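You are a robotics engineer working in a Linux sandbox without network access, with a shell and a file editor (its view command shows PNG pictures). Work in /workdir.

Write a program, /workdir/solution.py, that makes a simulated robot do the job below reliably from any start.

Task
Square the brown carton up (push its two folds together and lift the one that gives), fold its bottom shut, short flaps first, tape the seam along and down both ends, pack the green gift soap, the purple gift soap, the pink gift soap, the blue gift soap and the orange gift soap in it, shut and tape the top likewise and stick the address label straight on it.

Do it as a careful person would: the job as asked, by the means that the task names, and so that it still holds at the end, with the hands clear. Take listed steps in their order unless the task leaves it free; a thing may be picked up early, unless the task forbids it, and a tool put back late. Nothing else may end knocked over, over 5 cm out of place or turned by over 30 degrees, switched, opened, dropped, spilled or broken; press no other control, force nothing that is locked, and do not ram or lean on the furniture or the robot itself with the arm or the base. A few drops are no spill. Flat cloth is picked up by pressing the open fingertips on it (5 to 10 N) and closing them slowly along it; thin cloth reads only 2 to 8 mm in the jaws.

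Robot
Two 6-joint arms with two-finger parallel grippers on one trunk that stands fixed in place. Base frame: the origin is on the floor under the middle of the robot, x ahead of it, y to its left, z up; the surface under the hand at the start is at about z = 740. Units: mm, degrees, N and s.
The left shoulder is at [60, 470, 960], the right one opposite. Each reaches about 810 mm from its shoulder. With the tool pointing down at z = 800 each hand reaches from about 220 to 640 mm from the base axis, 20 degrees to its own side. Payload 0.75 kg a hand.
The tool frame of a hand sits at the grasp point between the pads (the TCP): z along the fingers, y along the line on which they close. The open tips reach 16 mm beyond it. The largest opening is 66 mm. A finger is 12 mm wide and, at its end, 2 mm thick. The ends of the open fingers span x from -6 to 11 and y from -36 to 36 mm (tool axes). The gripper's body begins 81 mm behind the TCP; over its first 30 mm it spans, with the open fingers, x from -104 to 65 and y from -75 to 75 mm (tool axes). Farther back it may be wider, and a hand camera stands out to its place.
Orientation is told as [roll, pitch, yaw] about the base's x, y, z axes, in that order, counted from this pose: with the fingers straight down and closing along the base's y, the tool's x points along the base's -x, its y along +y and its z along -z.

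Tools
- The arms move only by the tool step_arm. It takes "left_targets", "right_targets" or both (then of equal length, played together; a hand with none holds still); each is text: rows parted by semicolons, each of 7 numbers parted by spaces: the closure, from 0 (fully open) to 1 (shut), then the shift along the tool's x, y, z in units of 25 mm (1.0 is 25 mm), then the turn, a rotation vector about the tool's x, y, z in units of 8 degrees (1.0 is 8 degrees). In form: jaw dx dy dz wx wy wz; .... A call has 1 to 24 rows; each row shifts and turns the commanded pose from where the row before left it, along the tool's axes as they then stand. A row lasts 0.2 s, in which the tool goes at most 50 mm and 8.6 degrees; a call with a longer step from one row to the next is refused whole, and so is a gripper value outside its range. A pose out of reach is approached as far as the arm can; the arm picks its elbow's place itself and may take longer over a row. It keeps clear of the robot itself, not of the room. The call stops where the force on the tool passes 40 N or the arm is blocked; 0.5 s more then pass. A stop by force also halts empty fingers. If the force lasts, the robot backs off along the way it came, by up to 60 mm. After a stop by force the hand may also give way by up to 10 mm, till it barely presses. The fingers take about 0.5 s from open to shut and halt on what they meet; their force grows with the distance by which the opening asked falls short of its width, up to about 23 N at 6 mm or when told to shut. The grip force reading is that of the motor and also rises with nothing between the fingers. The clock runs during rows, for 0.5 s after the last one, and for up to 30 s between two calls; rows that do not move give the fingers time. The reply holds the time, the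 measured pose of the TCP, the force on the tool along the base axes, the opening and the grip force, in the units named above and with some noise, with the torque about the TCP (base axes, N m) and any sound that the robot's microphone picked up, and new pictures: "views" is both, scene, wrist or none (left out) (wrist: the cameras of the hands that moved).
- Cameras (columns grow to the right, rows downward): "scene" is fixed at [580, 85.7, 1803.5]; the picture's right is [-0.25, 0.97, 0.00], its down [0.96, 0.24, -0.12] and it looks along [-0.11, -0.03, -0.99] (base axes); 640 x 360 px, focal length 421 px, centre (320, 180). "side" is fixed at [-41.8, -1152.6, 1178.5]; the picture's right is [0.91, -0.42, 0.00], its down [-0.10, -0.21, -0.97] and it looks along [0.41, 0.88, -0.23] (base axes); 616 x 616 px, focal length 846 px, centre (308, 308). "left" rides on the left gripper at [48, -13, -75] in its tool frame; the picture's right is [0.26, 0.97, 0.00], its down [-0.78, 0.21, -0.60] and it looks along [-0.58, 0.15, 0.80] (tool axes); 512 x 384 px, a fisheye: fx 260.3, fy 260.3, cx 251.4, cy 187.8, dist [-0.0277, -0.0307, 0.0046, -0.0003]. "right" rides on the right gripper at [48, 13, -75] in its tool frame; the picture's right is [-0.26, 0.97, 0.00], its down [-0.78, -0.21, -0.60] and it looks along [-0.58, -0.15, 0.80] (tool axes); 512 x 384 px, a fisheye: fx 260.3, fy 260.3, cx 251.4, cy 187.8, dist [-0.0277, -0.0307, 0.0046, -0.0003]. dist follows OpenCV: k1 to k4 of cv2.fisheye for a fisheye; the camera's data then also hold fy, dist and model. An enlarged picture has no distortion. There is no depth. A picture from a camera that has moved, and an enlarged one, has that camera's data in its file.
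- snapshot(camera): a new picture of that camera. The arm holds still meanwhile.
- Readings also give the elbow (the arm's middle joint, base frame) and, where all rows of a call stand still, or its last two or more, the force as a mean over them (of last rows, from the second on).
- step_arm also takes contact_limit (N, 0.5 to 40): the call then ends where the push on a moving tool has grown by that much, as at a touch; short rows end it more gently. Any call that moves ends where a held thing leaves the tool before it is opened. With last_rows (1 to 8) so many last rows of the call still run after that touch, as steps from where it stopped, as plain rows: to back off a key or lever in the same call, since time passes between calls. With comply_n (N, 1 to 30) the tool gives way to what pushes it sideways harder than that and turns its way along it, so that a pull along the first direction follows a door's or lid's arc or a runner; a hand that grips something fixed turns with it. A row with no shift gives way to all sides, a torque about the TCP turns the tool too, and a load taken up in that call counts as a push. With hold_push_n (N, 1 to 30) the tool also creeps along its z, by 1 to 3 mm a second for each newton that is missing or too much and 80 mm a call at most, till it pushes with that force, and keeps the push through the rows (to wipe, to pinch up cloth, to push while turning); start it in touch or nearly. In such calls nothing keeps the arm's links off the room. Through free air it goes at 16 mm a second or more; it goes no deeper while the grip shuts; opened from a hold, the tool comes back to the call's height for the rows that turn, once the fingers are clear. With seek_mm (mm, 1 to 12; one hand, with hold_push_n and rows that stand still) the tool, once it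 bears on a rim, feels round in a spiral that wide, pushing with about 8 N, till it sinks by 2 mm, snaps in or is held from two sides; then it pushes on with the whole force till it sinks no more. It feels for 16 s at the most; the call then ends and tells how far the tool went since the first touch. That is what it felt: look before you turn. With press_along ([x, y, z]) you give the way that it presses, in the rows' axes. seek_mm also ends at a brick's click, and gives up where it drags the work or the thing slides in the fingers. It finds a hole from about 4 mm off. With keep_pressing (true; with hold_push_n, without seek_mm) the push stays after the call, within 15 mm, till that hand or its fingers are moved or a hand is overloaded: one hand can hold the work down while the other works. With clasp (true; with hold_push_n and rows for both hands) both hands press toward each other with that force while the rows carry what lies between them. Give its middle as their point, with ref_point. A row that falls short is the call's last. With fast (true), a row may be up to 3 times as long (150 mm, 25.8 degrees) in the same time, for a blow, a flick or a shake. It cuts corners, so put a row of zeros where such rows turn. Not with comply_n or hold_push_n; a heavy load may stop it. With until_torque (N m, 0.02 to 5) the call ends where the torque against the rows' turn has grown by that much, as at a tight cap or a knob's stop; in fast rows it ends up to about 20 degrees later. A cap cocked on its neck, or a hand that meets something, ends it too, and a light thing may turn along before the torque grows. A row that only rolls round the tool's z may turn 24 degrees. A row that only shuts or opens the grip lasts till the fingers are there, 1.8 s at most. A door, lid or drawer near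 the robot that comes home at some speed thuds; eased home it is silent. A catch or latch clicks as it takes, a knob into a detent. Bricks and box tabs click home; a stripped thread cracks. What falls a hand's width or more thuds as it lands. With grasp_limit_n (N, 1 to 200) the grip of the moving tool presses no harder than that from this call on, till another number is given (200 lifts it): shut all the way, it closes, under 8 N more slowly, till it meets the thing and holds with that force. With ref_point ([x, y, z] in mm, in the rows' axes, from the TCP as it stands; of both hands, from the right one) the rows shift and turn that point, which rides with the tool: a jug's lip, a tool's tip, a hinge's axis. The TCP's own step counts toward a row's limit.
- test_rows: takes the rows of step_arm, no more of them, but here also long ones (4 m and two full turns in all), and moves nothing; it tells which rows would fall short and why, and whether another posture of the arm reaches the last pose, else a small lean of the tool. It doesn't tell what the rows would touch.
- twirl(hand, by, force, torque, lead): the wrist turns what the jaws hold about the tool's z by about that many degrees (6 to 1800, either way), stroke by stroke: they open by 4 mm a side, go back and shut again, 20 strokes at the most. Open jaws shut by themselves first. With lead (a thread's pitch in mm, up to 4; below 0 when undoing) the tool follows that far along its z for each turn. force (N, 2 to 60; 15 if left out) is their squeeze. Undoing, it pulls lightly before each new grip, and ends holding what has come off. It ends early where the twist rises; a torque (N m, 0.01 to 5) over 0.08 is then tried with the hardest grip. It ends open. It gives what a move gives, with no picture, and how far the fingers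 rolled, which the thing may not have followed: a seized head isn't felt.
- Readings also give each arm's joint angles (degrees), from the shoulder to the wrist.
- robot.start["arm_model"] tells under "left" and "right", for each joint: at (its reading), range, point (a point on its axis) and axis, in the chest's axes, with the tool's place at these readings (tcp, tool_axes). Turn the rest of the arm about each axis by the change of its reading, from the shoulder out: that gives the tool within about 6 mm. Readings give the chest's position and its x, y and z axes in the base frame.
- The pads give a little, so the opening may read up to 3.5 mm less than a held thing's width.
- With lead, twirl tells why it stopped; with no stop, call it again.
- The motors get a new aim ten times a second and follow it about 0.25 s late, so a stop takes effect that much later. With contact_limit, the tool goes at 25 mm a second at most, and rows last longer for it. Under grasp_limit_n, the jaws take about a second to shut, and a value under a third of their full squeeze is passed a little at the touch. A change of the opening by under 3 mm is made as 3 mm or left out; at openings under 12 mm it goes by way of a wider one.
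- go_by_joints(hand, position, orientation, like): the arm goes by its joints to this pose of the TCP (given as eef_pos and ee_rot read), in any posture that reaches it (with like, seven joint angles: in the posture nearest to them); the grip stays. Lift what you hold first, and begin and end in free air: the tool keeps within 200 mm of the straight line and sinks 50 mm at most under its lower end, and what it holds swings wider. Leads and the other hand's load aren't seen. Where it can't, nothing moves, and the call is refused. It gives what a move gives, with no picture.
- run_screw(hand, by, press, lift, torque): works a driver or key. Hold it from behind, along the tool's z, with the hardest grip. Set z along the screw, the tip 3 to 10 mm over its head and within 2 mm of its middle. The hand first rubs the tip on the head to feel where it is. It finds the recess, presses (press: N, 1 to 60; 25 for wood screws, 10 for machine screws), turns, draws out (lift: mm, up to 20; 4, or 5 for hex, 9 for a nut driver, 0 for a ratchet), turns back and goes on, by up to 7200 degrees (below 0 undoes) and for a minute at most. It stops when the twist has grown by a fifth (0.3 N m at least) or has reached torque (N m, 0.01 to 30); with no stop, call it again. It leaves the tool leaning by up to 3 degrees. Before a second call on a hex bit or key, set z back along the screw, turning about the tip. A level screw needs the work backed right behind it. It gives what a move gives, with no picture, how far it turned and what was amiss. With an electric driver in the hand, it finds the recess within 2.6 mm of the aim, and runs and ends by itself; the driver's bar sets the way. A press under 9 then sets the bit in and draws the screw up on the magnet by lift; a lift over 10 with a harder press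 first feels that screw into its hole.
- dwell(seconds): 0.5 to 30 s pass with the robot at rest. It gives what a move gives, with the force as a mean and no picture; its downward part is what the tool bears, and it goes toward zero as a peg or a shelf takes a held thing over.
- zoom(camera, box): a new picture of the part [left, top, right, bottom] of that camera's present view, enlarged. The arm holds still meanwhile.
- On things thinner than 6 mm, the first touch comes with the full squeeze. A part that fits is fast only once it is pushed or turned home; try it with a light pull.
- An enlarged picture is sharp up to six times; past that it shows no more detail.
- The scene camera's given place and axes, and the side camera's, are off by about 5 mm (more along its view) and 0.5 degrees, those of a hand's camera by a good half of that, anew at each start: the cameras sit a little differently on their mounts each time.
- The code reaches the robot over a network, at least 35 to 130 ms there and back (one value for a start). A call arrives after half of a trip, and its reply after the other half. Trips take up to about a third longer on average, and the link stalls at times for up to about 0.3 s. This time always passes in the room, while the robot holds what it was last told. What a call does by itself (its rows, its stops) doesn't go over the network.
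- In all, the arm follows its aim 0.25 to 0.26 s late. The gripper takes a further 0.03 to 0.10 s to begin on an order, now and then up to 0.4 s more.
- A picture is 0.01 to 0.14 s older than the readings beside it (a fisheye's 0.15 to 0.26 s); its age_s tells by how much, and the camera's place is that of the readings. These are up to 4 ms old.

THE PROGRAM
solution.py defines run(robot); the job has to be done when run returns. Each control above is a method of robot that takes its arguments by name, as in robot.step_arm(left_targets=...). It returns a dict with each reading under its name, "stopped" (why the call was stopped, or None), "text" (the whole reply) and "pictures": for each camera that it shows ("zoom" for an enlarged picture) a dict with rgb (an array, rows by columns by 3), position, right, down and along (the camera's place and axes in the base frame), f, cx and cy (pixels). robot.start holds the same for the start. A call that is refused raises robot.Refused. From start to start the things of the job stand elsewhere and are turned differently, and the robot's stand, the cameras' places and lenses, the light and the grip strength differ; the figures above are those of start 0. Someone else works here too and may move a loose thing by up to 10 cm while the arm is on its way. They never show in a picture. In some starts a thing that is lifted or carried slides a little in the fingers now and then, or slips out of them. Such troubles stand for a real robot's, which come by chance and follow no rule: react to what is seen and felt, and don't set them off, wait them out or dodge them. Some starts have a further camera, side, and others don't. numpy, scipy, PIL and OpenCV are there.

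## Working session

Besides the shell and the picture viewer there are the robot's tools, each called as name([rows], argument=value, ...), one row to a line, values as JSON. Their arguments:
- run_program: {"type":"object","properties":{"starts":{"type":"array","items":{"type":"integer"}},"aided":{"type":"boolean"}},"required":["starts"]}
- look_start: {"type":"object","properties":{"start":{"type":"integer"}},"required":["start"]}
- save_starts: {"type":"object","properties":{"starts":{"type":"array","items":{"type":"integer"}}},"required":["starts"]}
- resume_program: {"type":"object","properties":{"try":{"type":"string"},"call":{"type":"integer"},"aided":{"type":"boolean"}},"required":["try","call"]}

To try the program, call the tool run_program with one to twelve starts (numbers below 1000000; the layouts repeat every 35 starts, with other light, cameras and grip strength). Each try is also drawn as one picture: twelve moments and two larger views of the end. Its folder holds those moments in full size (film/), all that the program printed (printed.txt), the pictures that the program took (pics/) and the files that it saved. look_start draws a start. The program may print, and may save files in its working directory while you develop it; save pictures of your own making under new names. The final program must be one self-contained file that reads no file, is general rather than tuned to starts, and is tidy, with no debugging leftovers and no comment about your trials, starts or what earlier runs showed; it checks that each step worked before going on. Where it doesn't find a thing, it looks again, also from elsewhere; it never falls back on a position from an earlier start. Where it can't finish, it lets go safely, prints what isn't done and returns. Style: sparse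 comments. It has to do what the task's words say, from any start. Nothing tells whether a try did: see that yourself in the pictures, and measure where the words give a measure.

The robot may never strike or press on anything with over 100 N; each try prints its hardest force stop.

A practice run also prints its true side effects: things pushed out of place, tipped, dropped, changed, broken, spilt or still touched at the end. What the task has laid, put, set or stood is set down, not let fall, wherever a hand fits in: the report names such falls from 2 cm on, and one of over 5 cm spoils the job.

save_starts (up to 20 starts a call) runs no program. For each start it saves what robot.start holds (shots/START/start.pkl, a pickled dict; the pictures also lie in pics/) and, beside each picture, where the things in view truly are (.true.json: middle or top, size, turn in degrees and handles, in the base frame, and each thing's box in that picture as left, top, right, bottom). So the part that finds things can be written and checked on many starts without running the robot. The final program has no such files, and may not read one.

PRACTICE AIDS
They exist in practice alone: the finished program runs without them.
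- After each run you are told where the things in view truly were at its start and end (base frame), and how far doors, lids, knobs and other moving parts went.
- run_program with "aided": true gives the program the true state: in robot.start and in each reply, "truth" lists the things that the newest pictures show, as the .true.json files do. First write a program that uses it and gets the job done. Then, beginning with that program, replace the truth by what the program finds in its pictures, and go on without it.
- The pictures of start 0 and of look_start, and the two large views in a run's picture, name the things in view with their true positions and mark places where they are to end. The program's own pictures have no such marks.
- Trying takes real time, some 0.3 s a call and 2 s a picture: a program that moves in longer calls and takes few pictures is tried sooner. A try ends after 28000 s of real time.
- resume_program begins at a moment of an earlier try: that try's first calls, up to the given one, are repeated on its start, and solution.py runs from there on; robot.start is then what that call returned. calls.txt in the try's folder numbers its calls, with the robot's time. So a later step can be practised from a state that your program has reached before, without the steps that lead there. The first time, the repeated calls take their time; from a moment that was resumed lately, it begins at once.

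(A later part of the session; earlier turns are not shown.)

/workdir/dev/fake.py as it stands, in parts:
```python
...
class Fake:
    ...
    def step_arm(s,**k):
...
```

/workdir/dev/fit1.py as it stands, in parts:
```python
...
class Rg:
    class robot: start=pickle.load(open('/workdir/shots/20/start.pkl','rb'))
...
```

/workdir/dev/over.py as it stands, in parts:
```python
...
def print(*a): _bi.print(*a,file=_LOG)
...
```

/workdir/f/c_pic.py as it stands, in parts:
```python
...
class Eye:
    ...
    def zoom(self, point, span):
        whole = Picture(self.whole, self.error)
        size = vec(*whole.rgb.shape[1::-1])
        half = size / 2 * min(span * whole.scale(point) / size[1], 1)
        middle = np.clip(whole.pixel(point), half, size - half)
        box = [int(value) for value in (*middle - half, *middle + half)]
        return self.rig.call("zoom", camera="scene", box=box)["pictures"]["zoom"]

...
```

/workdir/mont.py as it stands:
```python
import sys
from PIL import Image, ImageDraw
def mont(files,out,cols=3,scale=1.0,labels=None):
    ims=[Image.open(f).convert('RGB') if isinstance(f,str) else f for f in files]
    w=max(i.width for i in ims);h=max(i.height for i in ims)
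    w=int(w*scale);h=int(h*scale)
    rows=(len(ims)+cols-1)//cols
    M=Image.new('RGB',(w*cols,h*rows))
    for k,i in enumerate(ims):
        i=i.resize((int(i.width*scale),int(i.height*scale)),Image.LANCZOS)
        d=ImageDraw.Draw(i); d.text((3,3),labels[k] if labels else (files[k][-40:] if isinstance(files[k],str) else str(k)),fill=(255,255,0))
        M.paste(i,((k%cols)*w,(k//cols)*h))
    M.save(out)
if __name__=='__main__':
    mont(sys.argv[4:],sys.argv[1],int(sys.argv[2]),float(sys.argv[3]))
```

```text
truly, at the end (base frame, mm): brown carton middle [56.0, 1359.0, 121.0], turned -130.0 degrees; green gift soap middle [341.0, 414.0, 764.0], turned -78.0 degrees; brown carton inside top [115.0, 1310.0, 161.0], turned -130.0 degrees; purple gift soap middle [358.0, 305.0, 764.0], turned -85.0 degrees; pink gift soap middle [425.0, 427.0, 764.0], turned -83.0 degrees; blue gift soap middle [442.0, 318.0, 764.0], turned -76.0 degrees; orange gift soap middle [518.0, 385.0, 764.0], turned -79.0 degrees; address label middle [364.0, -382.0, 824.0], turned -91.0 degrees
truly, parts that move: brown carton back bottom flap turns from 90 (shut) to 0 (open) degrees: 0 at the start, -0.5 to 0 on the way, -0.5 at the end; brown carton front bottom flap turns from 90 (shut) to 0 (open) degrees: 0 at the start, -4.1 to 0.7 on the way, 0.1 at the end; brown carton back wall turns from 90 (shut) to 0 (open) degrees: 178 at the start, 45 to 178 on the way, 93.3 at the end; brown carton left bottom flap turns from 90 (shut) to 0 (open) degrees: 0 at the start, -0.2 to 1.3 on the way, 1.1 at the end; brown carton left wall turns from 90 (shut) to 0 (open) degrees: 2 at the start, 2 to 135 on the way, 86.7 at the end; brown carton back top flap turns from 90 (shut) to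 0 (open) degrees: 0 at the start, 0 to 4 on the way, 4 at the end; brown carton front top flap turns from 90 (shut) to 0 (open) degrees: 0 at the start, 0 to 1.8 on the way, 1.2 at the end; brown carton left top flap turns from 90 (shut) to 0 (open) degrees: 0 at the start, -0.1 to 0 on the way, -0.1 at the end
Trying again: the flap is not in the jaws
Trying again: the flap is not in the jaws
Trying again: the flap is not in the jaws
Giving up: the flap is not in the jaws. Not done: stand it bottom up; fold the bottom's short flaps; fold the bottom's long flaps; tape the bottom; turn the carton over; move it to the soaps; break its flaps in; pack the green soap; pack the purple soap; pack the pink soap; pack the blue soap; pack the orange soap; spread its flaps; move it back; fold the top; tape the top; stick the label on

start 199: the program ran to its end; ended at 1418 s after 859 calls; force stops 0; side effects: none; picture: runs/153_start199/film.png
truly, at the start (base frame, mm): brown carton middle [362.0, 90.0, 742.0], turned -76.0 degrees; green gift soap middle [381.0, 406.0, 764.0], turned -88.0 degrees; brown carton inside top [324.0, 80.0, 818.0], turned -76.0 degrees; purple gift soap middle [379.0, 296.0, 764.0], turned -95.0 degrees; pink gift soap middle [466.0, 404.0, 764.0], turned -93.0 degrees; blue gift soap middle [464.0, 294.0, 764.0], turned -86.0 degrees; orange gift soap middle [550.0, 348.0, 764.0], turned -89.0 degrees; address label middle [318.0, -402.0, 824.0], turned -93.0 degrees; brown carton front bottom flap middle [281.0, 69.0, 742.0], turned to 0.0 degrees (shut 90.0, open 0.0); brown carton left bottom flap middle [276.0, 105.0, 748.0], turned to 0.0 degrees (shut 90.0, open 0.0); brown carton back bottom flap middle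 [317.0, -76.0, 751.0], turned to 0.0 degrees (shut 90.0, open 0.0); brown carton left wall middle [354.0, 124.0, 748.0], turned to 2.0 degrees (shut 90.0, open 0.0); brown carton back wall middle [398.0, -56.0, 751.0], turned to 178.0 degrees (shut 90.0, open 0.0); brown carton front top flap middle [444.0, 110.0, 742.0], turned to 0.0 degrees (shut 90.0, open 0.0); brown carton left top flap middle [431.0, 143.0, 748.0], turned to 0.0 degrees (shut 90.0, open 0.0); brown carton back top flap middle [479.0, -36.0, 751.0], turned to 0.0 degrees (shut 90.0, open 0.0)
truly, at the end (base frame, mm): brown carton middle [335.0, -125.0, 787.0], turned 143.0 degrees; green gift soap middle [403.0, -117.0, 762.0], turned -127.0 degrees; brown carton inside top [382.0, -64.0, 748.0], turned 143.0 degrees; purple gift soap middle [316.0, -45.0, 762.0], turned -126.0 degrees; pink gift soap middle [365.0, -84.0, 758.0], turned -127.0 degrees; blue gift soap middle [416.0, -116.0, 792.0], turned -131.0 degrees; orange gift soap middle [326.0, -49.0, 792.0], turned -126.0 degrees; address label middle [358.0, -90.0, 835.0], turned -129.0 degrees
truly, parts that move: brown carton front bottom flap turns from 90 (shut) to 0 (open) degrees: 0 at the start, -3.6 to 90.4 on the way, 90 at the end; brown carton left bottom flap turns from 90 (shut) to 0 (open) degrees: 0 at the start, 0 to 154.3 on the way, 89.7 at the end; brown carton back bottom flap turns from 90 (shut) to 0 (open) degrees: 0 at the start, -1.8 to 90.4 on the way, 90 at the end; brown carton left wall turns from 90 (shut) to 0 (open) degrees: 2 at the start, 2 to 135 on the way, 88.8 at the end; brown carton back wall turns from 90 (shut) to 0 (open) degrees: 178 at the start, 45 to 178 on the way, 91.2 at the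 end; brown carton front top flap turns from 90 (shut) to 0 (open) degrees: 0 at the start, -54.4 to 90.3 on the way, 89.8 at the end; brown carton left top flap turns from 90 (shut) to 0 (open) degrees: 0 at the start, 0 to 105.9 on the way, 89.9 at the end; brown carton back top flap turns from 90 (shut) to 0 (open) degrees: 0 at the start, -59.7 to 90.3 on the way, 90.2 at the end
The carton is packed, taped and labelled.

start 200: the program ran to its end; ended at 1364 s after 832 calls; force stops 0; side effects: none; picture: runs/153_start200/film.png
truly, at the start (base frame, mm): brown carton middle [398.0, 137.0, 742.0], turned -85.0 degrees; green gift soap middle [392.0, 437.0, 764.0], turned -88.0 degrees; brown carton inside top [359.0, 134.0, 818.0], turned -85.0 degrees; purple gift soap middle [390.0, 327.0, 764.0], turned -95.0 degrees; pink gift soap middle [477.0, 436.0, 764.0], turned -93.0 degrees; blue gift soap middle [475.0, 326.0, 764.0], turned -86.0 degrees; orange gift soap middle [561.0, 379.0, 764.0], turned -89.0 degrees; address label middle [331.0, -388.0, 824.0], turned -90.0 degrees; brown carton back bottom flap middle [327.0, -19.0, 751.0], turned to 0.0 degrees (shut 90.0, open 0.0); brown carton right bottom flap middle [334.0, -54.0, 744.0], turned to -0.0 degrees (shut 90.0, open 0.0); brown carton front bottom flap middle [315.0, 130.0, 742.0], turned to 0.0 degrees (shut 90.0, open 0.0); brown carton back wall middle [411.0, -12.0, 751.0], turned to 178.0 degrees (shut 90.0, open 0.0); brown carton left bottom flap middle [316.0, 165.0, 748.0], turned to 0.0 degrees (shut 90.0, open 0.0); brown carton right wall middle [414.0, -48.0, 744.0], turned to 2.0 degrees (shut 90.0, open 0.0); brown carton left wall middle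 [395.0, 172.0, 748.0], turned to 2.0 degrees (shut 90.0, open 0.0); brown carton back top flap middle [494.0, -5.0, 751.0], turned to 0.0 degrees (shut 90.0, open 0.0)
truly, at the end (base frame, mm): brown carton middle [327.0, -122.0, 787.0], turned 143.0 degrees; green gift soap middle [413.0, -116.0, 762.0], turned -129.0 degrees; brown carton inside top [373.0, -61.0, 748.0], turned 143.0 degrees; purple gift soap middle [304.0, -34.0, 762.0], turned -125.0 degrees; pink gift soap middle [359.0, -75.0, 758.0], turned -128.0 degrees; blue gift soap middle [400.0, -108.0, 792.0], turned -125.0 degrees; orange gift soap middle [315.0, -40.0, 792.0], turned -131.0 degrees; address label middle [351.0, -85.0, 835.0], turned -128.0 degrees
truly, parts that move: brown carton back bottom flap turns from 90 (shut) to 0 (open) degrees: 0 at the start, -1.7 to 90.4 on the way, 90 at the end; brown carton right bottom flap turns from 90 (shut) to 0 (open) degrees: -0 at the start, -0 to 153.5 on the way, 89.7 at the end; brown carton front bottom flap turns from 90 (shut) to 0 (open) degrees: 0 at the start, -5.1 to 90.4 on the way, 90 at the end; brown carton back wall turns from 90 (shut) to 0 (open) degrees: 178 at the start, 45 to 178 on the way, 91.9 at the end; brown carton left bottom flap turns from 90 (shut) to 0 (open) degrees: 0 at the start, 0 to 154.7 on the way, 89.7 at the end; brown carton right wall turns from 90 (shut) to 0 (open) degrees: 2 at the start, 2 to 135 on the way, 88.1 at the end; brown carton left wall turns from 90 (shut) to 0 (open) degrees: 2 at the start, 2 to 135 on the way, 88.1 at the end; brown carton back top flap turns from 90 (shut) to 0 (open) degrees: 0 at the start, -59.8 to 90.3 on the way, 90.2 at the end
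The carton is packed, taped and labelled.

start 201: the program ran to its end; ended at 1436 s after 874 calls; force stops 0; side effects: none; picture: runs/153_start201/film.png
truly, at the start (base frame, mm): brown carton middle [401.0, 159.0, 742.0], turned -66.0 degrees; green gift soap middle [507.0, 360.0, 764.0], turned 73.0 degrees; brown carton inside top [364.0, 143.0, 818.0], turned -66.0 degrees; purple gift soap middle [545.0, 463.0, 764.0], turned 66.0 degrees; pink gift soap middle [427.0, 389.0, 764.0], turned 68.0 degrees; blue gift soap middle [465.0, 493.0, 764.0], turned 75.0 degrees; orange gift soap middle [366.0, 470.0, 764.0], turned 72.0 degrees; address label middle [365.0, -337.0, 824.0], turned -89.0 degrees; brown carton back bottom flap middle [385.0, -12.0, 751.0], turned to 0.0 degrees (shut 90.0, open 0.0); brown carton front bottom flap middle [324.0, 125.0, 742.0], turned to 0.0 degrees (shut 90.0, open 0.0); brown carton right bottom flap middle [403.0, -42.0, 744.0], turned to -0.0 degrees (shut 90.0, open 0.0); brown carton left bottom flap middle [313.0, 159.0, 748.0], turned to 0.0 degrees (shut 90.0, open 0.0); brown carton back wall middle [461.0, 22.0, 751.0], turned to 178.0 degrees (shut 90.0, open 0.0); brown carton left wall middle [386.0, 191.0, 748.0], turned to 2.0 degrees (shut 90.0, open 0.0); soap board middle [446.0, 441.0, 744.0], turned 70.0 degrees; brown carton back top flap middle [538.0, 56.0, 751.0], turned to 0.0 degrees (shut 90.0, open 0.0)
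truly, at the end (base frame, mm): brown carton middle [358.0, -64.0, 787.0], turned 144.0 degrees; green gift soap middle [440.0, -53.0, 762.0], turned 54.0 degrees; brown carton inside top [403.0, -2.0, 748.0], turned 144.0 degrees; purple gift soap middle [337.0, 24.0, 762.0], turned 55.0 degrees; pink gift soap middle [388.0, -17.0, 758.0], turned 53.0 degrees; blue gift soap middle [434.0, -47.0, 792.0], turned 57.0 degrees; orange gift soap middle [343.0, 13.0, 792.0], turned 58.0 degrees; address label middle [381.0, -27.0, 835.0], turned -127.0 degrees
truly, parts that move: brown carton back bottom flap turns from 90 (shut) to 0 (open) degrees: 0 at the start, -1.8 to 90.3 on the way, 90 at the end; brown carton front bottom flap turns from 90 (shut) to 0 (open) degrees: 0 at the start, -5.5 to 90.3 on the way, 90 at the end; brown carton right bottom flap turns from 90 (shut) to 0 (open) degrees: -0 at the start, -0 to 149.9 on the way, 89.7 at the end; brown carton left bottom flap turns from 90 (shut) to 0 (open) degrees: 0 at the start, -0.3 to 150.8 on the way, 89.7 at the end; brown carton back wall turns from 90 (shut) to 0 (open) degrees: 178 at the start, 45 to 178 on the way, 92 at the end; brown carton left wall turns from 90 (shut) to 0 (open) degrees: 2 at the start, 2 to 135 on the way, 88 at the end; brown carton back top flap turns from 90 (shut) to 0 (open) degrees: 0 at the start, -58.1 to 90.3 on the way, 90.2 at the end; brown carton right top flap turns from 90 (shut) to 0 (open) degrees: -0 at the start, -0.4 to 105.9 on the way, 89.9 at the end
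The carton is packed, taped and labelled.

start 202: the program ran to its end; ended at 1484 s after 853 calls; force stops 0; side effects: none; picture: runs/153_start202/film.png
truly, at the start (base frame, mm): brown carton middle [356.0, -56.0, 742.0], turned -88.0 degrees; green gift soap middle [308.0, 305.0, 764.0], turned -93.0 degrees; brown carton inside top [317.0, -57.0, 818.0], turned -88.0 degrees; purple gift soap middle [296.0, 196.0, 764.0], turned -100.0 degrees; pink gift soap middle [393.0, 296.0, 764.0], turned -98.0 degrees; blue gift soap middle [380.0, 186.0, 764.0], turned -91.0 degrees; orange gift soap middle [471.0, 231.0, 764.0], turned -94.0 degrees; address label middle [335.0, -521.0, 824.0], turned -90.0 degrees; brown carton back wall middle [361.0, -205.0, 751.0], turned to 178.0 degrees (shut 90.0, open 0.0); brown carton left wall middle [355.0, -21.0, 748.0], turned to 2.0 degrees (shut 90.0, open 0.0); brown carton front bottom flap middle [273.0, -58.0, 742.0], turned to 0.0 degrees (shut 90.0, open 0.0); brown carton left bottom flap middle [275.0, -23.0, 748.0], turned to 0.0 degrees (shut 90.0, open 0.0); brown carton back bottom flap middle [278.0, -208.0, 751.0], turned to 0.0 degrees (shut 90.0, open 0.0); soap board middle [386.0, 241.0, 744.0], turned -96.0 degrees; brown carton front top flap middle [440.0, -53.0, 742.0], turned to 0.0 degrees (shut 90.0, open 0.0); brown carton left top flap middle [435.0, -18.0, 748.0], turned to 0.0 degrees (shut 90.0, open 0.0)
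truly, at the end (base frame, mm): brown carton middle [326.0, -171.0, 787.0], turned 139.0 degrees; green gift soap middle [408.0, -177.0, 762.0], turned -131.0 degrees; brown carton inside top [376.0, -113.0, 748.0], turned 139.0 degrees; purple gift soap middle [310.0, -89.0, 762.0], turned -130.0 degrees; pink gift soap middle [358.0, -132.0, 758.0], turned -131.0 degrees; blue gift soap middle [405.0, -161.0, 792.0], turned -135.0 degrees; orange gift soap middle [320.0, -94.0, 792.0], turned -128.0 degrees; address label middle [352.0, -135.0, 835.0], turned -130.0 degrees; label feeder middle [361.0, -521.0, 786.0], turned -90.0 degrees
truly, parts that move: brown carton back wall turns from 90 (shut) to 0 (open) degrees: 178 at the start, 45 to 178 on the way, 91.9 at the end; brown carton left wall turns from 90 (shut) to 0 (open) degrees: 2 at the start, 2 to 135 on the way, 88.1 at the end; brown carton front bottom flap turns from 90 (shut) to 0 (open) degrees: 0 at the start, -4.1 to 90.3 on the way, 90 at the end; brown carton left bottom flap turns from 90 (shut) to 0 (open) degrees: 0 at the start, 0 to 151.2 on the way, 89.7 at the end; brown carton back bottom flap turns from 90 (shut) to 0 (open) degrees: 0 at the start, -1.6 to 90.4 on the way, 90 at the end; brown carton front top flap turns from 90 (shut) to 0 (open) degrees: 0 at the start, -52.1 to 90.3 on the way, 90.2 at the end; brown carton left top flap turns from 90 (shut) to 0 (open) degrees: 0 at the start, 0 to 105.8 on the way, 89.9 at the end; brown carton back top flap turns from 90 (shut) to 0 (open) degrees: 0 at the start, -58.8 to 90.3 on the way, 90.2 at the end
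The carton is packed, taped and labelled.

start 203: the program ran to its end; ended at 1553 s after 919 calls; force stops 0; side effects: none; picture: runs/153_start203/film.png
truly, at the start (base frame, mm): green gift soap middle [588.0, 173.0, 764.0], turned 80.0 degrees; brown carton inside top [427.0, -34.0, 818.0], turned -102.0 degrees; purple gift soap middle [613.0, 280.0, 764.0], turned 73.0 degrees; pink gift soap middle [505.0, 192.0, 764.0], turned 75.0 degrees; blue gift soap middle [531.0, 300.0, 764.0], turned 82.0 degrees; orange gift soap middle [435.0, 266.0, 764.0], turned 79.0 degrees; address label middle [438.0, -535.0, 824.0], turned -87.0 degrees; brown carton back bottom flap middle [352.0, -171.0, 751.0], turned to 0.0 degrees (shut 90.0, open 0.0); brown carton front bottom flap middle [384.0, -25.0, 742.0], turned to 0.0 degrees (shut 90.0, open 0.0); brown carton left bottom flap middle [396.0, 9.0, 748.0], turned to 0.0 degrees (shut 90.0, open 0.0); brown carton right bottom flap middle [348.0, -206.0, 744.0], turned to -0.0 degrees (shut 90.0, open 0.0); brown carton back wall middle [434.0, -189.0, 751.0], turned to 178.0 degrees (shut 90.0, open 0.0); soap board middle [518.0, 246.0, 744.0], turned 77.0 degrees; brown carton left wall middle [474.0, -8.0, 748.0], turned to 2.0 degrees (shut 90.0, open 0.0); brown carton right wall middle [426.0, -223.0, 744.0], turned to 2.0 degrees (shut 90.0, open 0.0); brown carton back top flap middle [516.0, -207.0, 751.0], turned to 0.0 degrees (shut 90.0, open 0.0)
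truly, at the end (base frame, mm): brown carton middle [369.0, -165.0, 787.0], turned 138.0 degrees; green gift soap middle [455.0, -159.0, 762.0], turned 48.0 degrees; brown carton inside top [420.0, -108.0, 748.0], turned 138.0 degrees; purple gift soap middle [357.0, -81.0, 762.0], turned 49.0 degrees; pink gift soap middle [409.0, -119.0, 758.0], turned 50.0 degrees; blue gift soap middle [446.0, -158.0, 792.0], turned 51.0 degrees; orange gift soap middle [365.0, -86.0, 792.0], turned 48.0 degrees; address label middle [398.0, -134.0, 835.0], turned -133.0 degrees; label feeder middle [464.0, -533.0, 786.0], turned -87.0 degrees
truly, parts that move: brown carton back bottom flap turns from 90 (shut) to 0 (open) degrees: 0 at the start, -1.6 to 90.4 on the way, 90 at the end; brown carton front bottom flap turns from 90 (shut) to 0 (open) degrees: 0 at the start, -2.4 to 90.3 on the way, 90 at the end; brown carton left bottom flap turns from 90 (shut) to 0 (open) degrees: 0 at the start, 0 to 146.8 on the way, 89.7 at the end; brown carton right bottom flap turns from 90 (shut) to 0 (open) degrees: -0 at the start, -0 to 154 on the way, 89.7 at the end; brown carton back wall turns from 90 (shut) to 0 (open) degrees: 178 at the start, 45 to 178 on the way, 92.2 at the end; brown carton left wall turns from 90 (shut) to 0 (open) degrees: 2 at the start, 2 to 135 on the way, 87.8 at the end; brown carton right wall turns from 90 (shut) to 0 (open) degrees: 2 at the start, 2 to 135 on the way, 87.8 at the end; brown carton back top flap turns from 90 (shut) to 0 (open) degrees: 0 at the start, -59 to 90.3 on the way, 90.2 at the end
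Trying again: the scene camera did not see the left fingers
The carton is packed, taped and labelled.

start 205: the program ran to its end; ended at 1434 s after 848 calls; force stops 0; side effects: none; picture: runs/153_start205/film.png
truly, at the start (base frame, mm): brown carton middle [351.0, 55.0, 742.0], turned -100.0 degrees; green gift soap middle [346.0, 420.0, 764.0], turned -103.0 degrees; brown carton inside top [312.0, 62.0, 818.0], turned -100.0 degrees; purple gift soap middle [316.0, 314.0, 764.0], turned -110.0 degrees; pink gift soap middle [428.0, 397.0, 764.0], turned -108.0 degrees; blue gift soap middle [397.0, 291.0, 764.0], turned -101.0 degrees; orange gift soap middle [494.0, 321.0, 764.0], turned -104.0 degrees; address label middle [329.0, -418.0, 824.0], turned -88.0 degrees; brown carton front bottom flap middle [268.0, 70.0, 742.0], turned to 0.0 degrees (shut 90.0, open 0.0); brown carton left bottom flap middle [278.0, 104.0, 748.0], turned to 0.0 degrees (shut 90.0, open 0.0); brown carton left wall middle [357.0, 90.0, 748.0], turned to 2.0 degrees (shut 90.0, open 0.0); brown carton back bottom flap middle [242.0, -78.0, 751.0], turned to 0.0 degrees (shut 90.0, open 0.0); brown carton back wall middle [325.0, -92.0, 751.0], turned to 178.0 degrees (shut 90.0, open 0.0); brown carton front top flap middle [433.0, 41.0, 742.0], turned to 0.0 degrees (shut 90.0, open 0.0); brown carton left top flap middle [436.0, 76.0, 748.0], turned to 0.0 degrees (shut 90.0, open 0.0); brown carton back top flap middle [408.0, -107.0, 751.0], turned to 0.0 degrees (shut 90.0, open 0.0)
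truly, at the end (base frame, mm): brown carton middle [346.0, -129.0, 787.0], turned 145.0 degrees; green gift soap middle [438.0, -125.0, 762.0], turned -123.0 degrees; brown carton inside top [389.0, -65.0, 748.0], turned 145.0 degrees; purple gift soap middle [323.0, -52.0, 762.0], turned -122.0 degrees; pink gift soap middle [382.0, -82.0, 758.0], turned -124.0 degrees; blue gift soap middle [424.0, -119.0, 792.0], turned -126.0 degrees; orange gift soap middle [334.0, -52.0, 792.0], turned -123.0 degrees; address label middle [374.0, -96.0, 835.0], turned -124.0 degrees
truly, parts that move: brown carton front bottom flap turns from 90 (shut) to 0 (open) degrees: 0 at the start, -4 to 90.4 on the way, 90 at the end; brown carton left bottom flap turns from 90 (shut) to 0 (open) degrees: 0 at the start, -0.2 to 149.4 on the way, 89.7 at the end; brown carton left wall turns from 90 (shut) to 0 (open) degrees: 2 at the start, 2 to 135 on the way, 90.9 at the end; brown carton back bottom flap turns from 90 (shut) to 0 (open) degrees: 0 at the start, -1.7 to 90.4 on the way, 90 at the end; brown carton back wall turns from 90 (shut) to 0 (open) degrees: 178 at the start, 45 to 178 on the way, 89.1 at the end; brown carton front top flap turns from 90 (shut) to 0 (open) degrees: 0 at the start, -55.8 to 90.3 on the way, 90.2 at the end; brown carton left top flap turns from 90 (shut) to 0 (open) degrees: 0 at the start, 0 to 105.9 on the way, 89.9 at the end; brown carton back top flap turns from 90 (shut) to 0 (open) degrees: 0 at the start, -60.6 to 90.3 on the way, 90.2 at the end
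Trying again: stopped in row 5 (left hand): the held thing left the tool; the commanded pose is now the measured one
The carton is packed, taped and labelled.

start 206: the program ran to its end; ended at 1441 s after 845 calls; force stops 0; side effects: none; picture: runs/153_start206/film.png
truly, at the start (base frame, mm): brown carton middle [412.0, 133.0, 742.0], turned -71.0 degrees; green gift soap middle [567.0, 324.0, 764.0], turned 6.0 degrees; brown carton inside top [375.0, 120.0, 818.0], turned -71.0 degrees; purple gift soap middle [677.0, 330.0, 764.0], turned -1.0 degrees; pink gift soap middle [562.0, 409.0, 764.0], turned 1.0 degrees; blue gift soap middle [672.0, 415.0, 764.0], turned 8.0 degrees; orange gift soap middle [612.0, 497.0, 764.0], turned 5.0 degrees; address label middle [385.0, -371.0, 824.0], turned -90.0 degrees; brown carton back bottom flap middle [381.0, -36.0, 751.0], turned to 0.0 degrees (shut 90.0, open 0.0); brown carton right bottom flap middle [397.0, -68.0, 744.0], turned to -0.0 degrees (shut 90.0, open 0.0); brown carton back wall middle [461.0, -9.0, 751.0], turned to 178.0 degrees (shut 90.0, open 0.0); brown carton right wall middle [472.0, -42.0, 744.0], turned to 2.0 degrees (shut 90.0, open 0.0); brown carton front bottom flap middle [333.0, 106.0, 742.0], turned to 0.0 degrees (shut 90.0, open 0.0); brown carton left bottom flap middle [325.0, 141.0, 748.0], turned to 0.0 degrees (shut 90.0, open 0.0); brown carton left wall middle [401.0, 167.0, 748.0], turned to 2.0 degrees (shut 90.0, open 0.0); brown carton back top flap middle [540.0, 19.0, 751.0], turned to 0.0 degrees (shut 90.0, open 0.0)
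truly, at the end (base frame, mm): brown carton middle [349.0, -98.0, 787.0], turned 143.0 degrees; green gift soap middle [430.0, -97.0, 762.0], turned -132.0 degrees; brown carton inside top [395.0, -37.0, 748.0], turned 143.0 degrees; purple gift soap middle [326.0, -12.0, 762.0], turned -124.0 degrees; pink gift soap middle [378.0, -53.0, 758.0], turned -126.0 degrees; blue gift soap middle [426.0, -82.0, 792.0], turned -132.0 degrees; orange gift soap middle [338.0, -20.0, 792.0], turned -125.0 degrees; address label middle [370.0, -62.0, 835.0], turned -129.0 degrees
truly, parts that move: brown carton back bottom flap turns from 90 (shut) to 0 (open) degrees: 0 at the start, -2.2 to 90.4 on the way, 90 at the end; brown carton right bottom flap turns from 90 (shut) to 0 (open) degrees: -0 at the start, -0 to 144.4 on the way, 89.7 at the end; brown carton back wall turns from 90 (shut) to 0 (open) degrees: 178 at the start, 45 to 178 on the way, 91.8 at the end; brown carton right wall turns from 90 (shut) to 0 (open) degrees: 2 at the start, 2 to 135 on the way, 88.2 at the end; brown carton front bottom flap turns from 90 (shut) to 0 (open) degrees: 0 at the start, -4.6 to 90.3 on the way, 90 at the end; brown carton left bottom flap turns from 90 (shut) to 0 (open) degrees: 0 at the start, 0 to 152.5 on the way, 89.7 at the end; brown carton left wall turns from 90 (shut) to 0 (open) degrees: 2 at the start, 2 to 135 on the way, 88.2 at the end; brown carton back top flap turns from 90 (shut) to 0 (open) degrees: 0 at the start, -58.8 to 90.3 on the way, 90.2 at the end
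The carton is packed, taped and labelled.

start 207: the program ran to its end; ended at 1530 s after 903 calls; force stops 0; side effects: none; picture: runs/153_start207/film.png
truly, at the start (base frame, mm): brown carton middle [394.0, 62.0, 742.0], turned -86.0 degrees; green gift soap middle [302.0, 261.0, 764.0], turned -6.0 degrees; brown carton inside top [354.0, 59.0, 818.0], turned -86.0 degrees; purple gift soap middle [411.0, 245.0, 764.0], turned -13.0 degrees; pink gift soap middle [315.0, 345.0, 764.0], turned -11.0 degrees; blue gift soap middle [423.0, 329.0, 764.0], turned -4.0 degrees; orange gift soap middle [382.0, 421.0, 764.0], turned -7.0 degrees; address label middle [319.0, -400.0, 824.0], turned -91.0 degrees; brown carton front bottom flap middle [310.0, 56.0, 742.0], turned to 0.0 degrees (shut 90.0, open 0.0); brown carton left bottom flap middle [311.0, 91.0, 748.0], turned to 0.0 degrees (shut 90.0, open 0.0); brown carton back bottom flap middle [322.0, -94.0, 751.0], turned to 0.0 degrees (shut 90.0, open 0.0); brown carton left wall middle [391.0, 97.0, 748.0], turned to 2.0 degrees (shut 90.0, open 0.0); brown carton back wall middle [405.0, -87.0, 751.0], turned to 178.0 degrees (shut 90.0, open 0.0); soap board middle [369.0, 337.0, 744.0], turned -9.0 degrees; brown carton left top flap middle [471.0, 103.0, 748.0], turned to 0.0 degrees (shut 90.0, open 0.0); brown carton front top flap middle [477.0, 69.0, 742.0], turned to 0.0 degrees (shut 90.0, open 0.0)
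truly, at the end (base frame, mm): brown carton middle [328.0, -126.0, 787.0], turned 144.0 degrees; green gift soap middle [422.0, -127.0, 762.0], turned -126.0 degrees; brown carton inside top [373.0, -63.0, 748.0], turned 144.0 degrees; purple gift soap middle [308.0, -42.0, 762.0], turned -124.0 degrees; pink gift soap middle [361.0, -83.0, 758.0], turned -126.0 degrees; blue gift soap middle [408.0, -111.0, 792.0], turned -124.0 degrees; orange gift soap middle [320.0, -46.0, 792.0], turned -125.0 degrees; address label middle [351.0, -89.0, 835.0], turned -127.0 degrees
truly, parts that move: brown carton front bottom flap turns from 90 (shut) to 0 (open) degrees: 0 at the start, -9 to 90.4 on the way, 90 at the end; brown carton left bottom flap turns from 90 (shut) to 0 (open) degrees: 0 at the start, 0 to 155.8 on the way, 89.7 at the end; brown carton back bottom flap turns from 90 (shut) to 0 (open) degrees: 0 at the start, -1.6 to 90.4 on the way, 90 at the end; brown carton left wall turns from 90 (shut) to 0 (open) degrees: 2 at the start, 2 to 135 on the way, 89.2 at the end; brown carton back wall turns from 90 (shut) to 0 (open) degrees: 178 at the start, 45 to 178 on the way, 90.8 at the end; brown carton left top flap turns from 90 (shut) to 0 (open) degrees: 0 at the start, -0.1 to 107.7 on the way, 90 at the end; brown carton front top flap turns from 90 (shut) to 0 (open) degrees: 0 at the start, -55.4 to 90.3 on the way, 90.3 at the end; brown carton back top flap turns from 90 (shut) to 0 (open) degrees: -0 at the start, -59.8 to 90.3 on the way, 90.2 at the end
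Trying again: stopped in row 8 (left hand): the held thing left the tool; the commanded pose is now the measured one
The carton is packed, taped and labelled.
```

```bash
cd /workdir && cp -r f bak/153 && cat dev/cp.py; sed -n 120,182p runs/153_start198/calls.txt | tr '\n' ';'; ls runs/153_start198/pics | grep png | tr '\n' ' '
```

```text
"cp.py run start t0 t1 cols scale [step]: montage of a clean run's pictures between two times"
import sys,glob
sys.path.insert(0,'/workdir'); from mont import mont
run,st,t0,t1,cols,sc=sys.argv[1:7]; d=f'/workdir/runs/{run}_start{st}'
calls=[l.split() for l in open(d+'/calls.txt') if l.split()[-1] in('zoom','snapshot')]
pics=sorted((p for p in glob.glob(d+'/pics/*.png') if not p.split('/')[-1].startswith('000')),key=lambda p:int(p.split('/')[-1].split('_')[0]))
print(len(calls),len(pics))
sel=[(c,p) for c,p in zip(calls,pics) if float(t0)<=float(c[1])<=float(t1)][::int(sys.argv[7]) if len(sys.argv)>7 else 1]
print([(c[0],c[1],p.split('/')[-1][:-9]) for c,p in sel])
mont([p for c,p in sel],'/workdir/v/a.png',int(cols),float(sc),[f'#{c[0]} {c[1]}s' for c,p in sel])
120 185.5 s step_arm;121 187.3 s step_arm;122 188.9 s step_arm;123 201.4 s dwell;124 204.4 s step_arm;125 205.8 s step_arm;126 207.3 s step_arm;127 208.7 s step_arm;128 210.7 s step_arm;129 216.1 s step_arm;130 217.5 s step_arm;131 217.5 s zoom;132 228.2 s step_arm;133 228.9 s step_arm;134 230.1 s step_arm;135 231.1 s step_arm;136 232.1 s step_arm;137 234.2 s step_arm;138 235.2 s step_arm;139 236.2 s step_arm;140 238.2 s step_arm;141 239.9 s step_arm;142 241.1 s step_arm;143 246.5 s step_arm;144 246.5 s zoom;145 269.4 s step_arm;146 270.4 s step_arm;147 271.6 s step_arm;148 272.5 s step_arm;149 273.5 s step_arm;150 275.7 s step_arm;151 277.6 s step_arm;152 279.4 s step_arm;153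 280.6 s step_arm;154 286.0 s step_arm;155 286.1 s zoom;156 309.0 s step_arm;157 310.0 s step_arm;158 311.1 s step_arm;159 312.1 s step_arm;160 313.1 s step_arm;161 315.3 s step_arm;162 316.2 s step_arm;163 317.2 s step_arm;164 319.2 s step_arm;165 321.0 s step_arm;166 322.1 s step_arm;167 327.5 s step_arm;168 327.6 s zoom;169 351.4 s step_arm;170 352.3 s step_arm;171 353.7 s step_arm;172 354.7 s step_arm;173 356.9 s step_arm;174 357.8 s step_arm;175 358.8 s step_arm;176 360.8 s step_arm;177 362.6 s step_arm;178 363.7 s step_arm;179 369.1 s step_arm;000_left.png 000_right.png 000_scene.png 000_side.png 010_zoom.png 014_zoom.png 020_zoom.png 024_zoom.png 028_zoom.png 035_zoom.png 039_zoom.png 045_zoom.png 049_zoom.png 053_zoom.png 056_zoom.png 057_zoom.png 058_zoom.png 059_scene.png 060_zoom.png 087_zoom.png 111_zoom.png 159_zoom.png 174_zoom.png 187_zoom.png 202_zoom.png 
```

View /workdir/runs/153_start198/film.png

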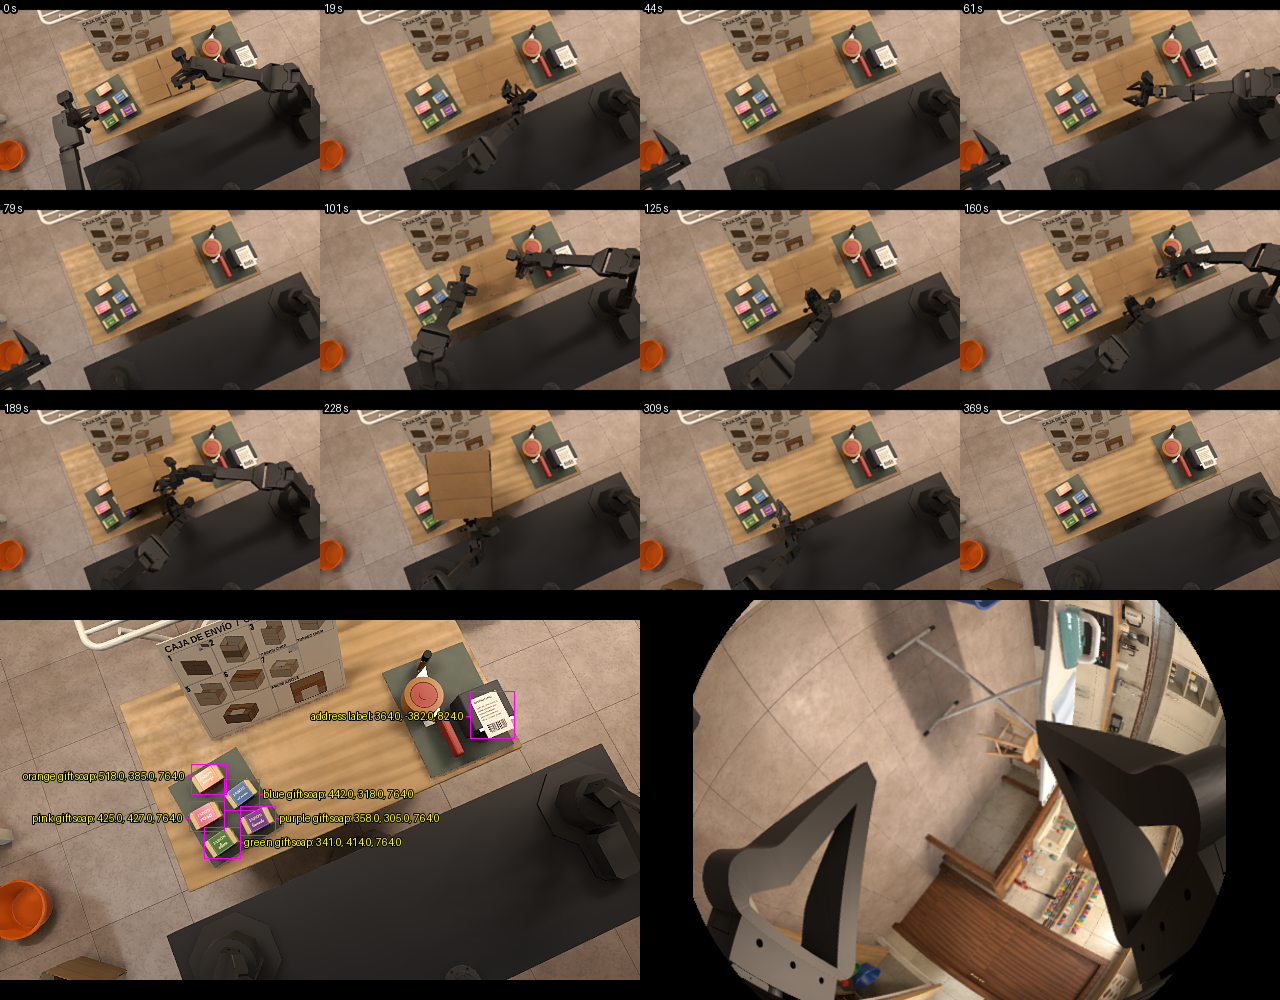

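```bash
cd /workdir && ls runs/153_start198/film/ && python3 - <<'E'
import cv2,glob,numpy as np
F=sorted(glob.glob('runs/153_start198/film/*'))
ims=[]
for f in F:
    im=cv2.imread(f)
    print(f.split('/')[-1],im.shape)
a=[cv2.resize(cv2.imread(f)[60:330,150:450],None,fx=2,fy=2,interpolation=cv2.INTER_CUBIC) for f in F if any(k in f for k in ('189','228'))]
b=[cv2.resize(cv2.imread(f'runs/153_start198/pics/{n}_zoom.png'),(600,338)) for n in ('111','159')]
cv2.imwrite('v/a.png',np.vstack([np.hstack(a[:2]),np.hstack(b)]))
E
```

```text
00_0s.png
01_19s.png
02_44s.png
03_61s.png
04_79s.png
05_101s.png
06_125s.png
07_160s.png
08_189s.png
09_228s.png
10_309s.png
11_369s.png
00_0s.png (400, 640, 3)
01_19s.png (400, 640, 3)
02_44s.png (400, 640, 3)
03_61s.png (400, 640, 3)
04_79s.png (400, 640, 3)
05_101s.png (400, 640, 3)
06_125s.png (400, 640, 3)
07_160s.png (400, 640, 3)
08_189s.png (400, 640, 3)
09_228s.png (400, 640, 3)
10_309s.png (400, 640, 3)
11_369s.png (400, 640, 3)
```

View /workdir/v/a.png

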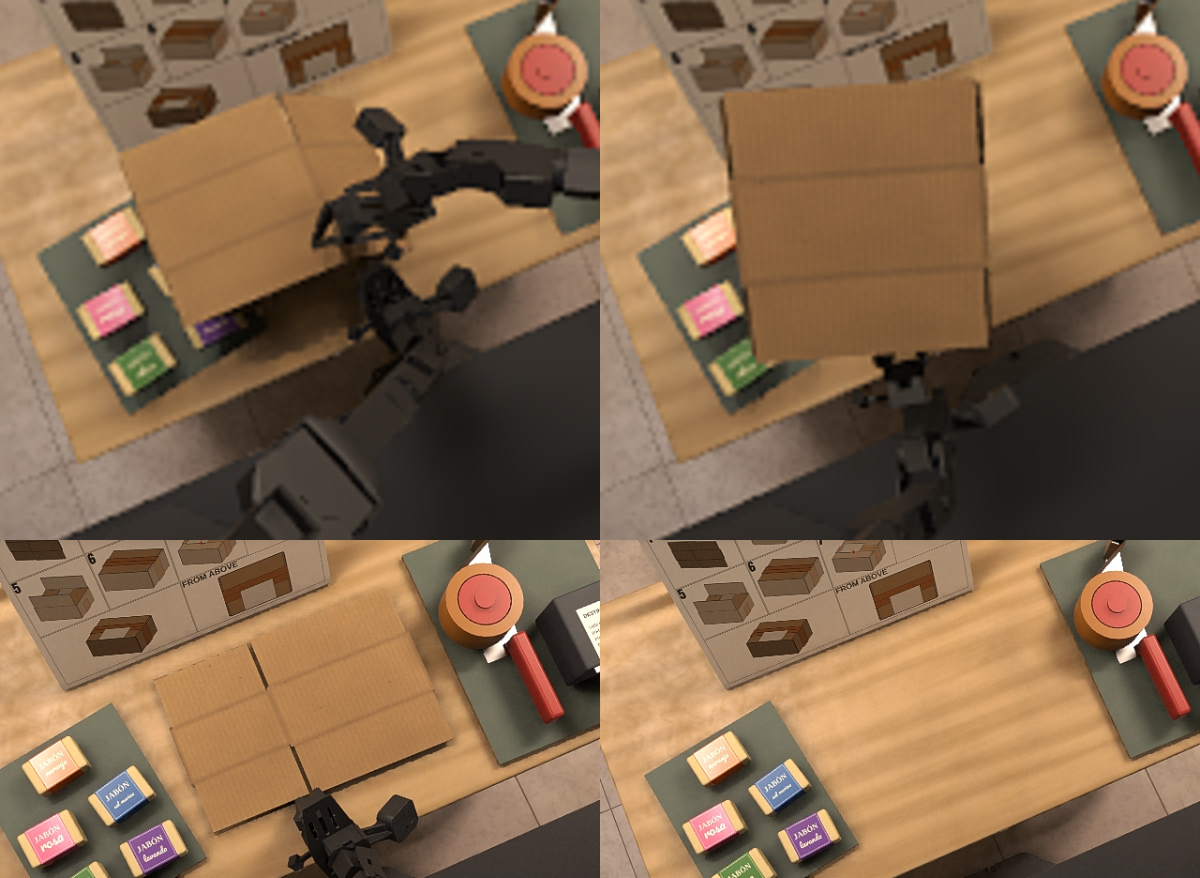

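```bash
cd /workdir && cat > solution.py <<'E'
import numpy as np
from scipy.spatial.transform import Rotation
def run(robot):
    S=[robot.start]
    def tell(tag,r):
        T={t['name']:t['centre'] for t in r.get('truth') or [] if t['name'] in('brown carton','brown carton front bottom flap','brown carton back wall')}
        print(tag,r['left_eef_pos'],r['left_ee_rot'],'gap',r['left_finger_gap'],'F',r['left_force'],T)
    def mv(tag,jaw,d,n=3):
        R=Rotation.from_euler('xyz',S[0]['left_ee_rot'],True).as_matrix()@np.diag([-1.,1,-1])
        v=R.T@np.array(d,float)/25/n
        r=robot.step_arm(left_targets=';'.join([f'{jaw} {v[0]:.4f} {v[1]:.4f} {v[2]:.4f} 0 0 0']*n),views='none')
        r2=robot.zoom(camera='left',box=[130,60,390,300]); tell(tag,{**r,**r2})
    mv('still',1,(0,0,0),1)
    mv('up',1,(0,0,14),4)
    mv('open',.78,(0,0,0))
    mv('up10',.78,(-5,0,10),1)
    mv('up35',.78,(-5,0,35),2)
    mv('open',0,(0,0,0),5)
E
```

```text
(no output)
```

resume_program(try="153_start198", call=125, aided=true)

```text
start 198: the program ran to its end; ended at 213 s after 12 calls; force stops 0; side effects: parcel front bottom is still touched; parcel back bottom is still touched; picture: runs/154_start198/film.png
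truly, at the start (base frame, mm): brown carton middle [462.0, 94.0, 742.0], turned -92.0 degrees; green gift soap middle [341.0, 414.0, 764.0], turned -78.0 degrees; brown carton inside top [422.0, 95.0, 818.0], turned -92.0 degrees; purple gift soap middle [358.0, 305.0, 764.0], turned -85.0 degrees; pink gift soap middle [425.0, 427.0, 764.0], turned -83.0 degrees; blue gift soap middle [442.0, 318.0, 764.0], turned -76.0 degrees; orange gift soap middle [518.0, 385.0, 764.0], turned -79.0 degrees; address label middle [364.0, -382.0, 824.0], turned -91.0 degrees; brown carton back bottom flap middle [372.0, -53.0, 751.0], turned to 0.0 degrees (shut 90.0, open 0.0); brown carton front bottom flap middle [378.0, 97.0, 742.0], turned to 0.0 degrees (shut 90.0, open 0.0); brown carton back wall middle [456.0, -56.0, 751.0], turned to 178.0 degrees (shut 90.0, open 0.0); brown carton left bottom flap middle [383.0, 132.0, 748.0], turned to 0.0 degrees (shut 90.0, open 0.0); soap board middle [434.0, 372.0, 744.0], turned -81.0 degrees; brown carton left wall middle [463.0, 129.0, 748.0], turned to 2.0 degrees (shut 90.0, open 0.0); brown carton back top flap middle [540.0, -59.0, 751.0], turned to 0.0 degrees (shut 90.0, open 0.0); brown carton front top flap middle [545.0, 91.0, 742.0], turned to 0.0 degrees (shut 90.0, open 0.0)
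truly, at the end (base frame, mm): brown carton middle [427.0, 127.0, 745.0], turned -90.0 degrees; green gift soap middle [341.0, 414.0, 764.0], turned -78.0 degrees; brown carton inside top [391.0, 127.0, 824.0], turned -90.0 degrees; purple gift soap middle [358.0, 305.0, 764.0], turned -85.0 degrees; pink gift soap middle [425.0, 427.0, 764.0], turned -83.0 degrees; blue gift soap middle [442.0, 318.0, 764.0], turned -76.0 degrees; orange gift soap middle [518.0, 385.0, 764.0], turned -79.0 degrees; address label middle [364.0, -382.0, 824.0], turned -91.0 degrees; brown carton front bottom flap middle [343.0, 127.0, 750.0], turned to -0.1 degrees (shut 90.0, open 0.0); brown carton right bottom flap middle [351.0, 16.0, 826.0], turned to 1.5 degrees (shut 90.0, open 0.0); brown carton back bottom flap middle [352.0, 128.0, 904.0], turned to -0.8 degrees (shut 90.0, open 0.0); brown carton left bottom flap middle [351.0, 238.0, 826.0], turned to 1.3 degrees (shut 90.0, open 0.0); brown carton right wall middle [431.0, 15.0, 822.0], turned to 90.4 degrees (shut 90.0, open 0.0); brown carton back wall middle [435.0, 128.0, 898.0], turned to 89.6 degrees (shut 90.0, open 0.0); brown carton left wall middle [431.0, 239.0, 822.0], turned to 90.4 degrees (shut 90.0, open 0.0); brown carton front top flap middle [510.0, 126.0, 742.0], turned to 2.9 degrees (shut 90.0, open 0.0)
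truly, parts that move: brown carton back bottom flap turns from 90 (shut) to 0 (open) degrees: 0 at the start, -0.8 to 0 on the way, -0.8 at the end; brown carton front bottom flap turns from 90 (shut) to 0 (open) degrees: 0 at the start, -4.1 to 0.7 on the way, -0.1 at the end; brown carton back wall turns from 90 (shut) to 0 (open) degrees: 178 at the start, 45 to 178 on the way, 89.6 at the end; brown carton left bottom flap turns from 90 (shut) to 0 (open) degrees: 0 at the start, -0.2 to 1.3 on the way, 1.3 at the end; brown carton left wall turns from 90 (shut) to 0 (open) degrees: 2 at the start, 2 to 135 on the way, 90.4 at the end; brown carton back top flap turns from 90 (shut) to 0 (open) degrees: 0 at the start, 0 to 0 on the way, 0 at the end; brown carton front top flap turns from 90 (shut) to 0 (open) degrees: 0 at the start, 0 to 2.9 on the way, 2.9 at the end; brown carton left top flap turns from 90 (shut) to 0 (open) degrees: 0 at the start, 0 to 0 on the way, 0 at the end
still [349.6, 92.6, 761.7] [50.3, 2.3, -87.4] gap 0.0 F [1.5, -3.5, 16.6] {'brown carton': [467.0, 118.0, 742.0], 'brown carton front bottom flap': [383.0, 119.0, 742.0], 'brown carton back wall': [467.0, 125.0, 895.0]}
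up [346.4, 96.0, 761.7] [49.3, 3.2, -87.5] gap 0.0 F [4.2, -9.9, 0.5] {'brown carton': [464.0, 121.0, 742.0], 'brown carton front bottom flap': [380.0, 122.0, 742.0], 'brown carton back wall': [464.0, 127.0, 895.0]}
open [350.7, 96.8, 767.3] [49.8, 3.3, -87.4] gap 13.7 F [5.1, -4.4, 6.4] {'brown carton': [463.0, 122.0, 742.0], 'brown carton front bottom flap': [379.0, 123.0, 742.0], 'brown carton back wall': [463.0, 127.0, 895.0]}
up10 [343.7, 100.2, 767.6] [49.0, 3.7, -87.1] gap 14.1 F [4.6, -8.4, -3.0] {'brown carton': [455.0, 126.0, 742.0], 'brown carton front bottom flap': [371.0, 126.0, 742.0], 'brown carton back wall': [455.0, 130.0, 895.0]}
up35 [334.6, 101.7, 794.7] [48.3, 4.1, -86.7] gap 15.2 F [4.0, -8.9, -9.9] {'brown carton': [444.0, 127.0, 755.0], 'brown carton front bottom flap': [361.0, 127.0, 765.0], 'brown carton back wall': [462.0, 131.0, 908.0]}
open [333.6, 102.7, 795.4] [48.3, 4.2, -86.6] gap 65.9 F [3.2, -10.1, -7.7] {'brown carton': [427.0, 127.0, 745.0], 'brown carton front bottom flap': [343.0, 127.0, 750.0], 'brown carton back wall': [435.0, 128.0, 898.0]}
```

```bash
cd /workdir && python3 -c "
from mont import mont; import glob
P=sorted(glob.glob('runs/154_start198/pics/*zoom.png'))[-6:]; print(P)
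mont(P,'v/a.png',3,.8,['still','up','open','up10','up35','wide'])"
```

```text
['runs/154_start198/pics/156_zoom.png', 'runs/154_start198/pics/158_zoom.png', 'runs/154_start198/pics/160_zoom.png', 'runs/154_start198/pics/162_zoom.png', 'runs/154_start198/pics/164_zoom.png', 'runs/154_start198/pics/167_zoom.png']
```

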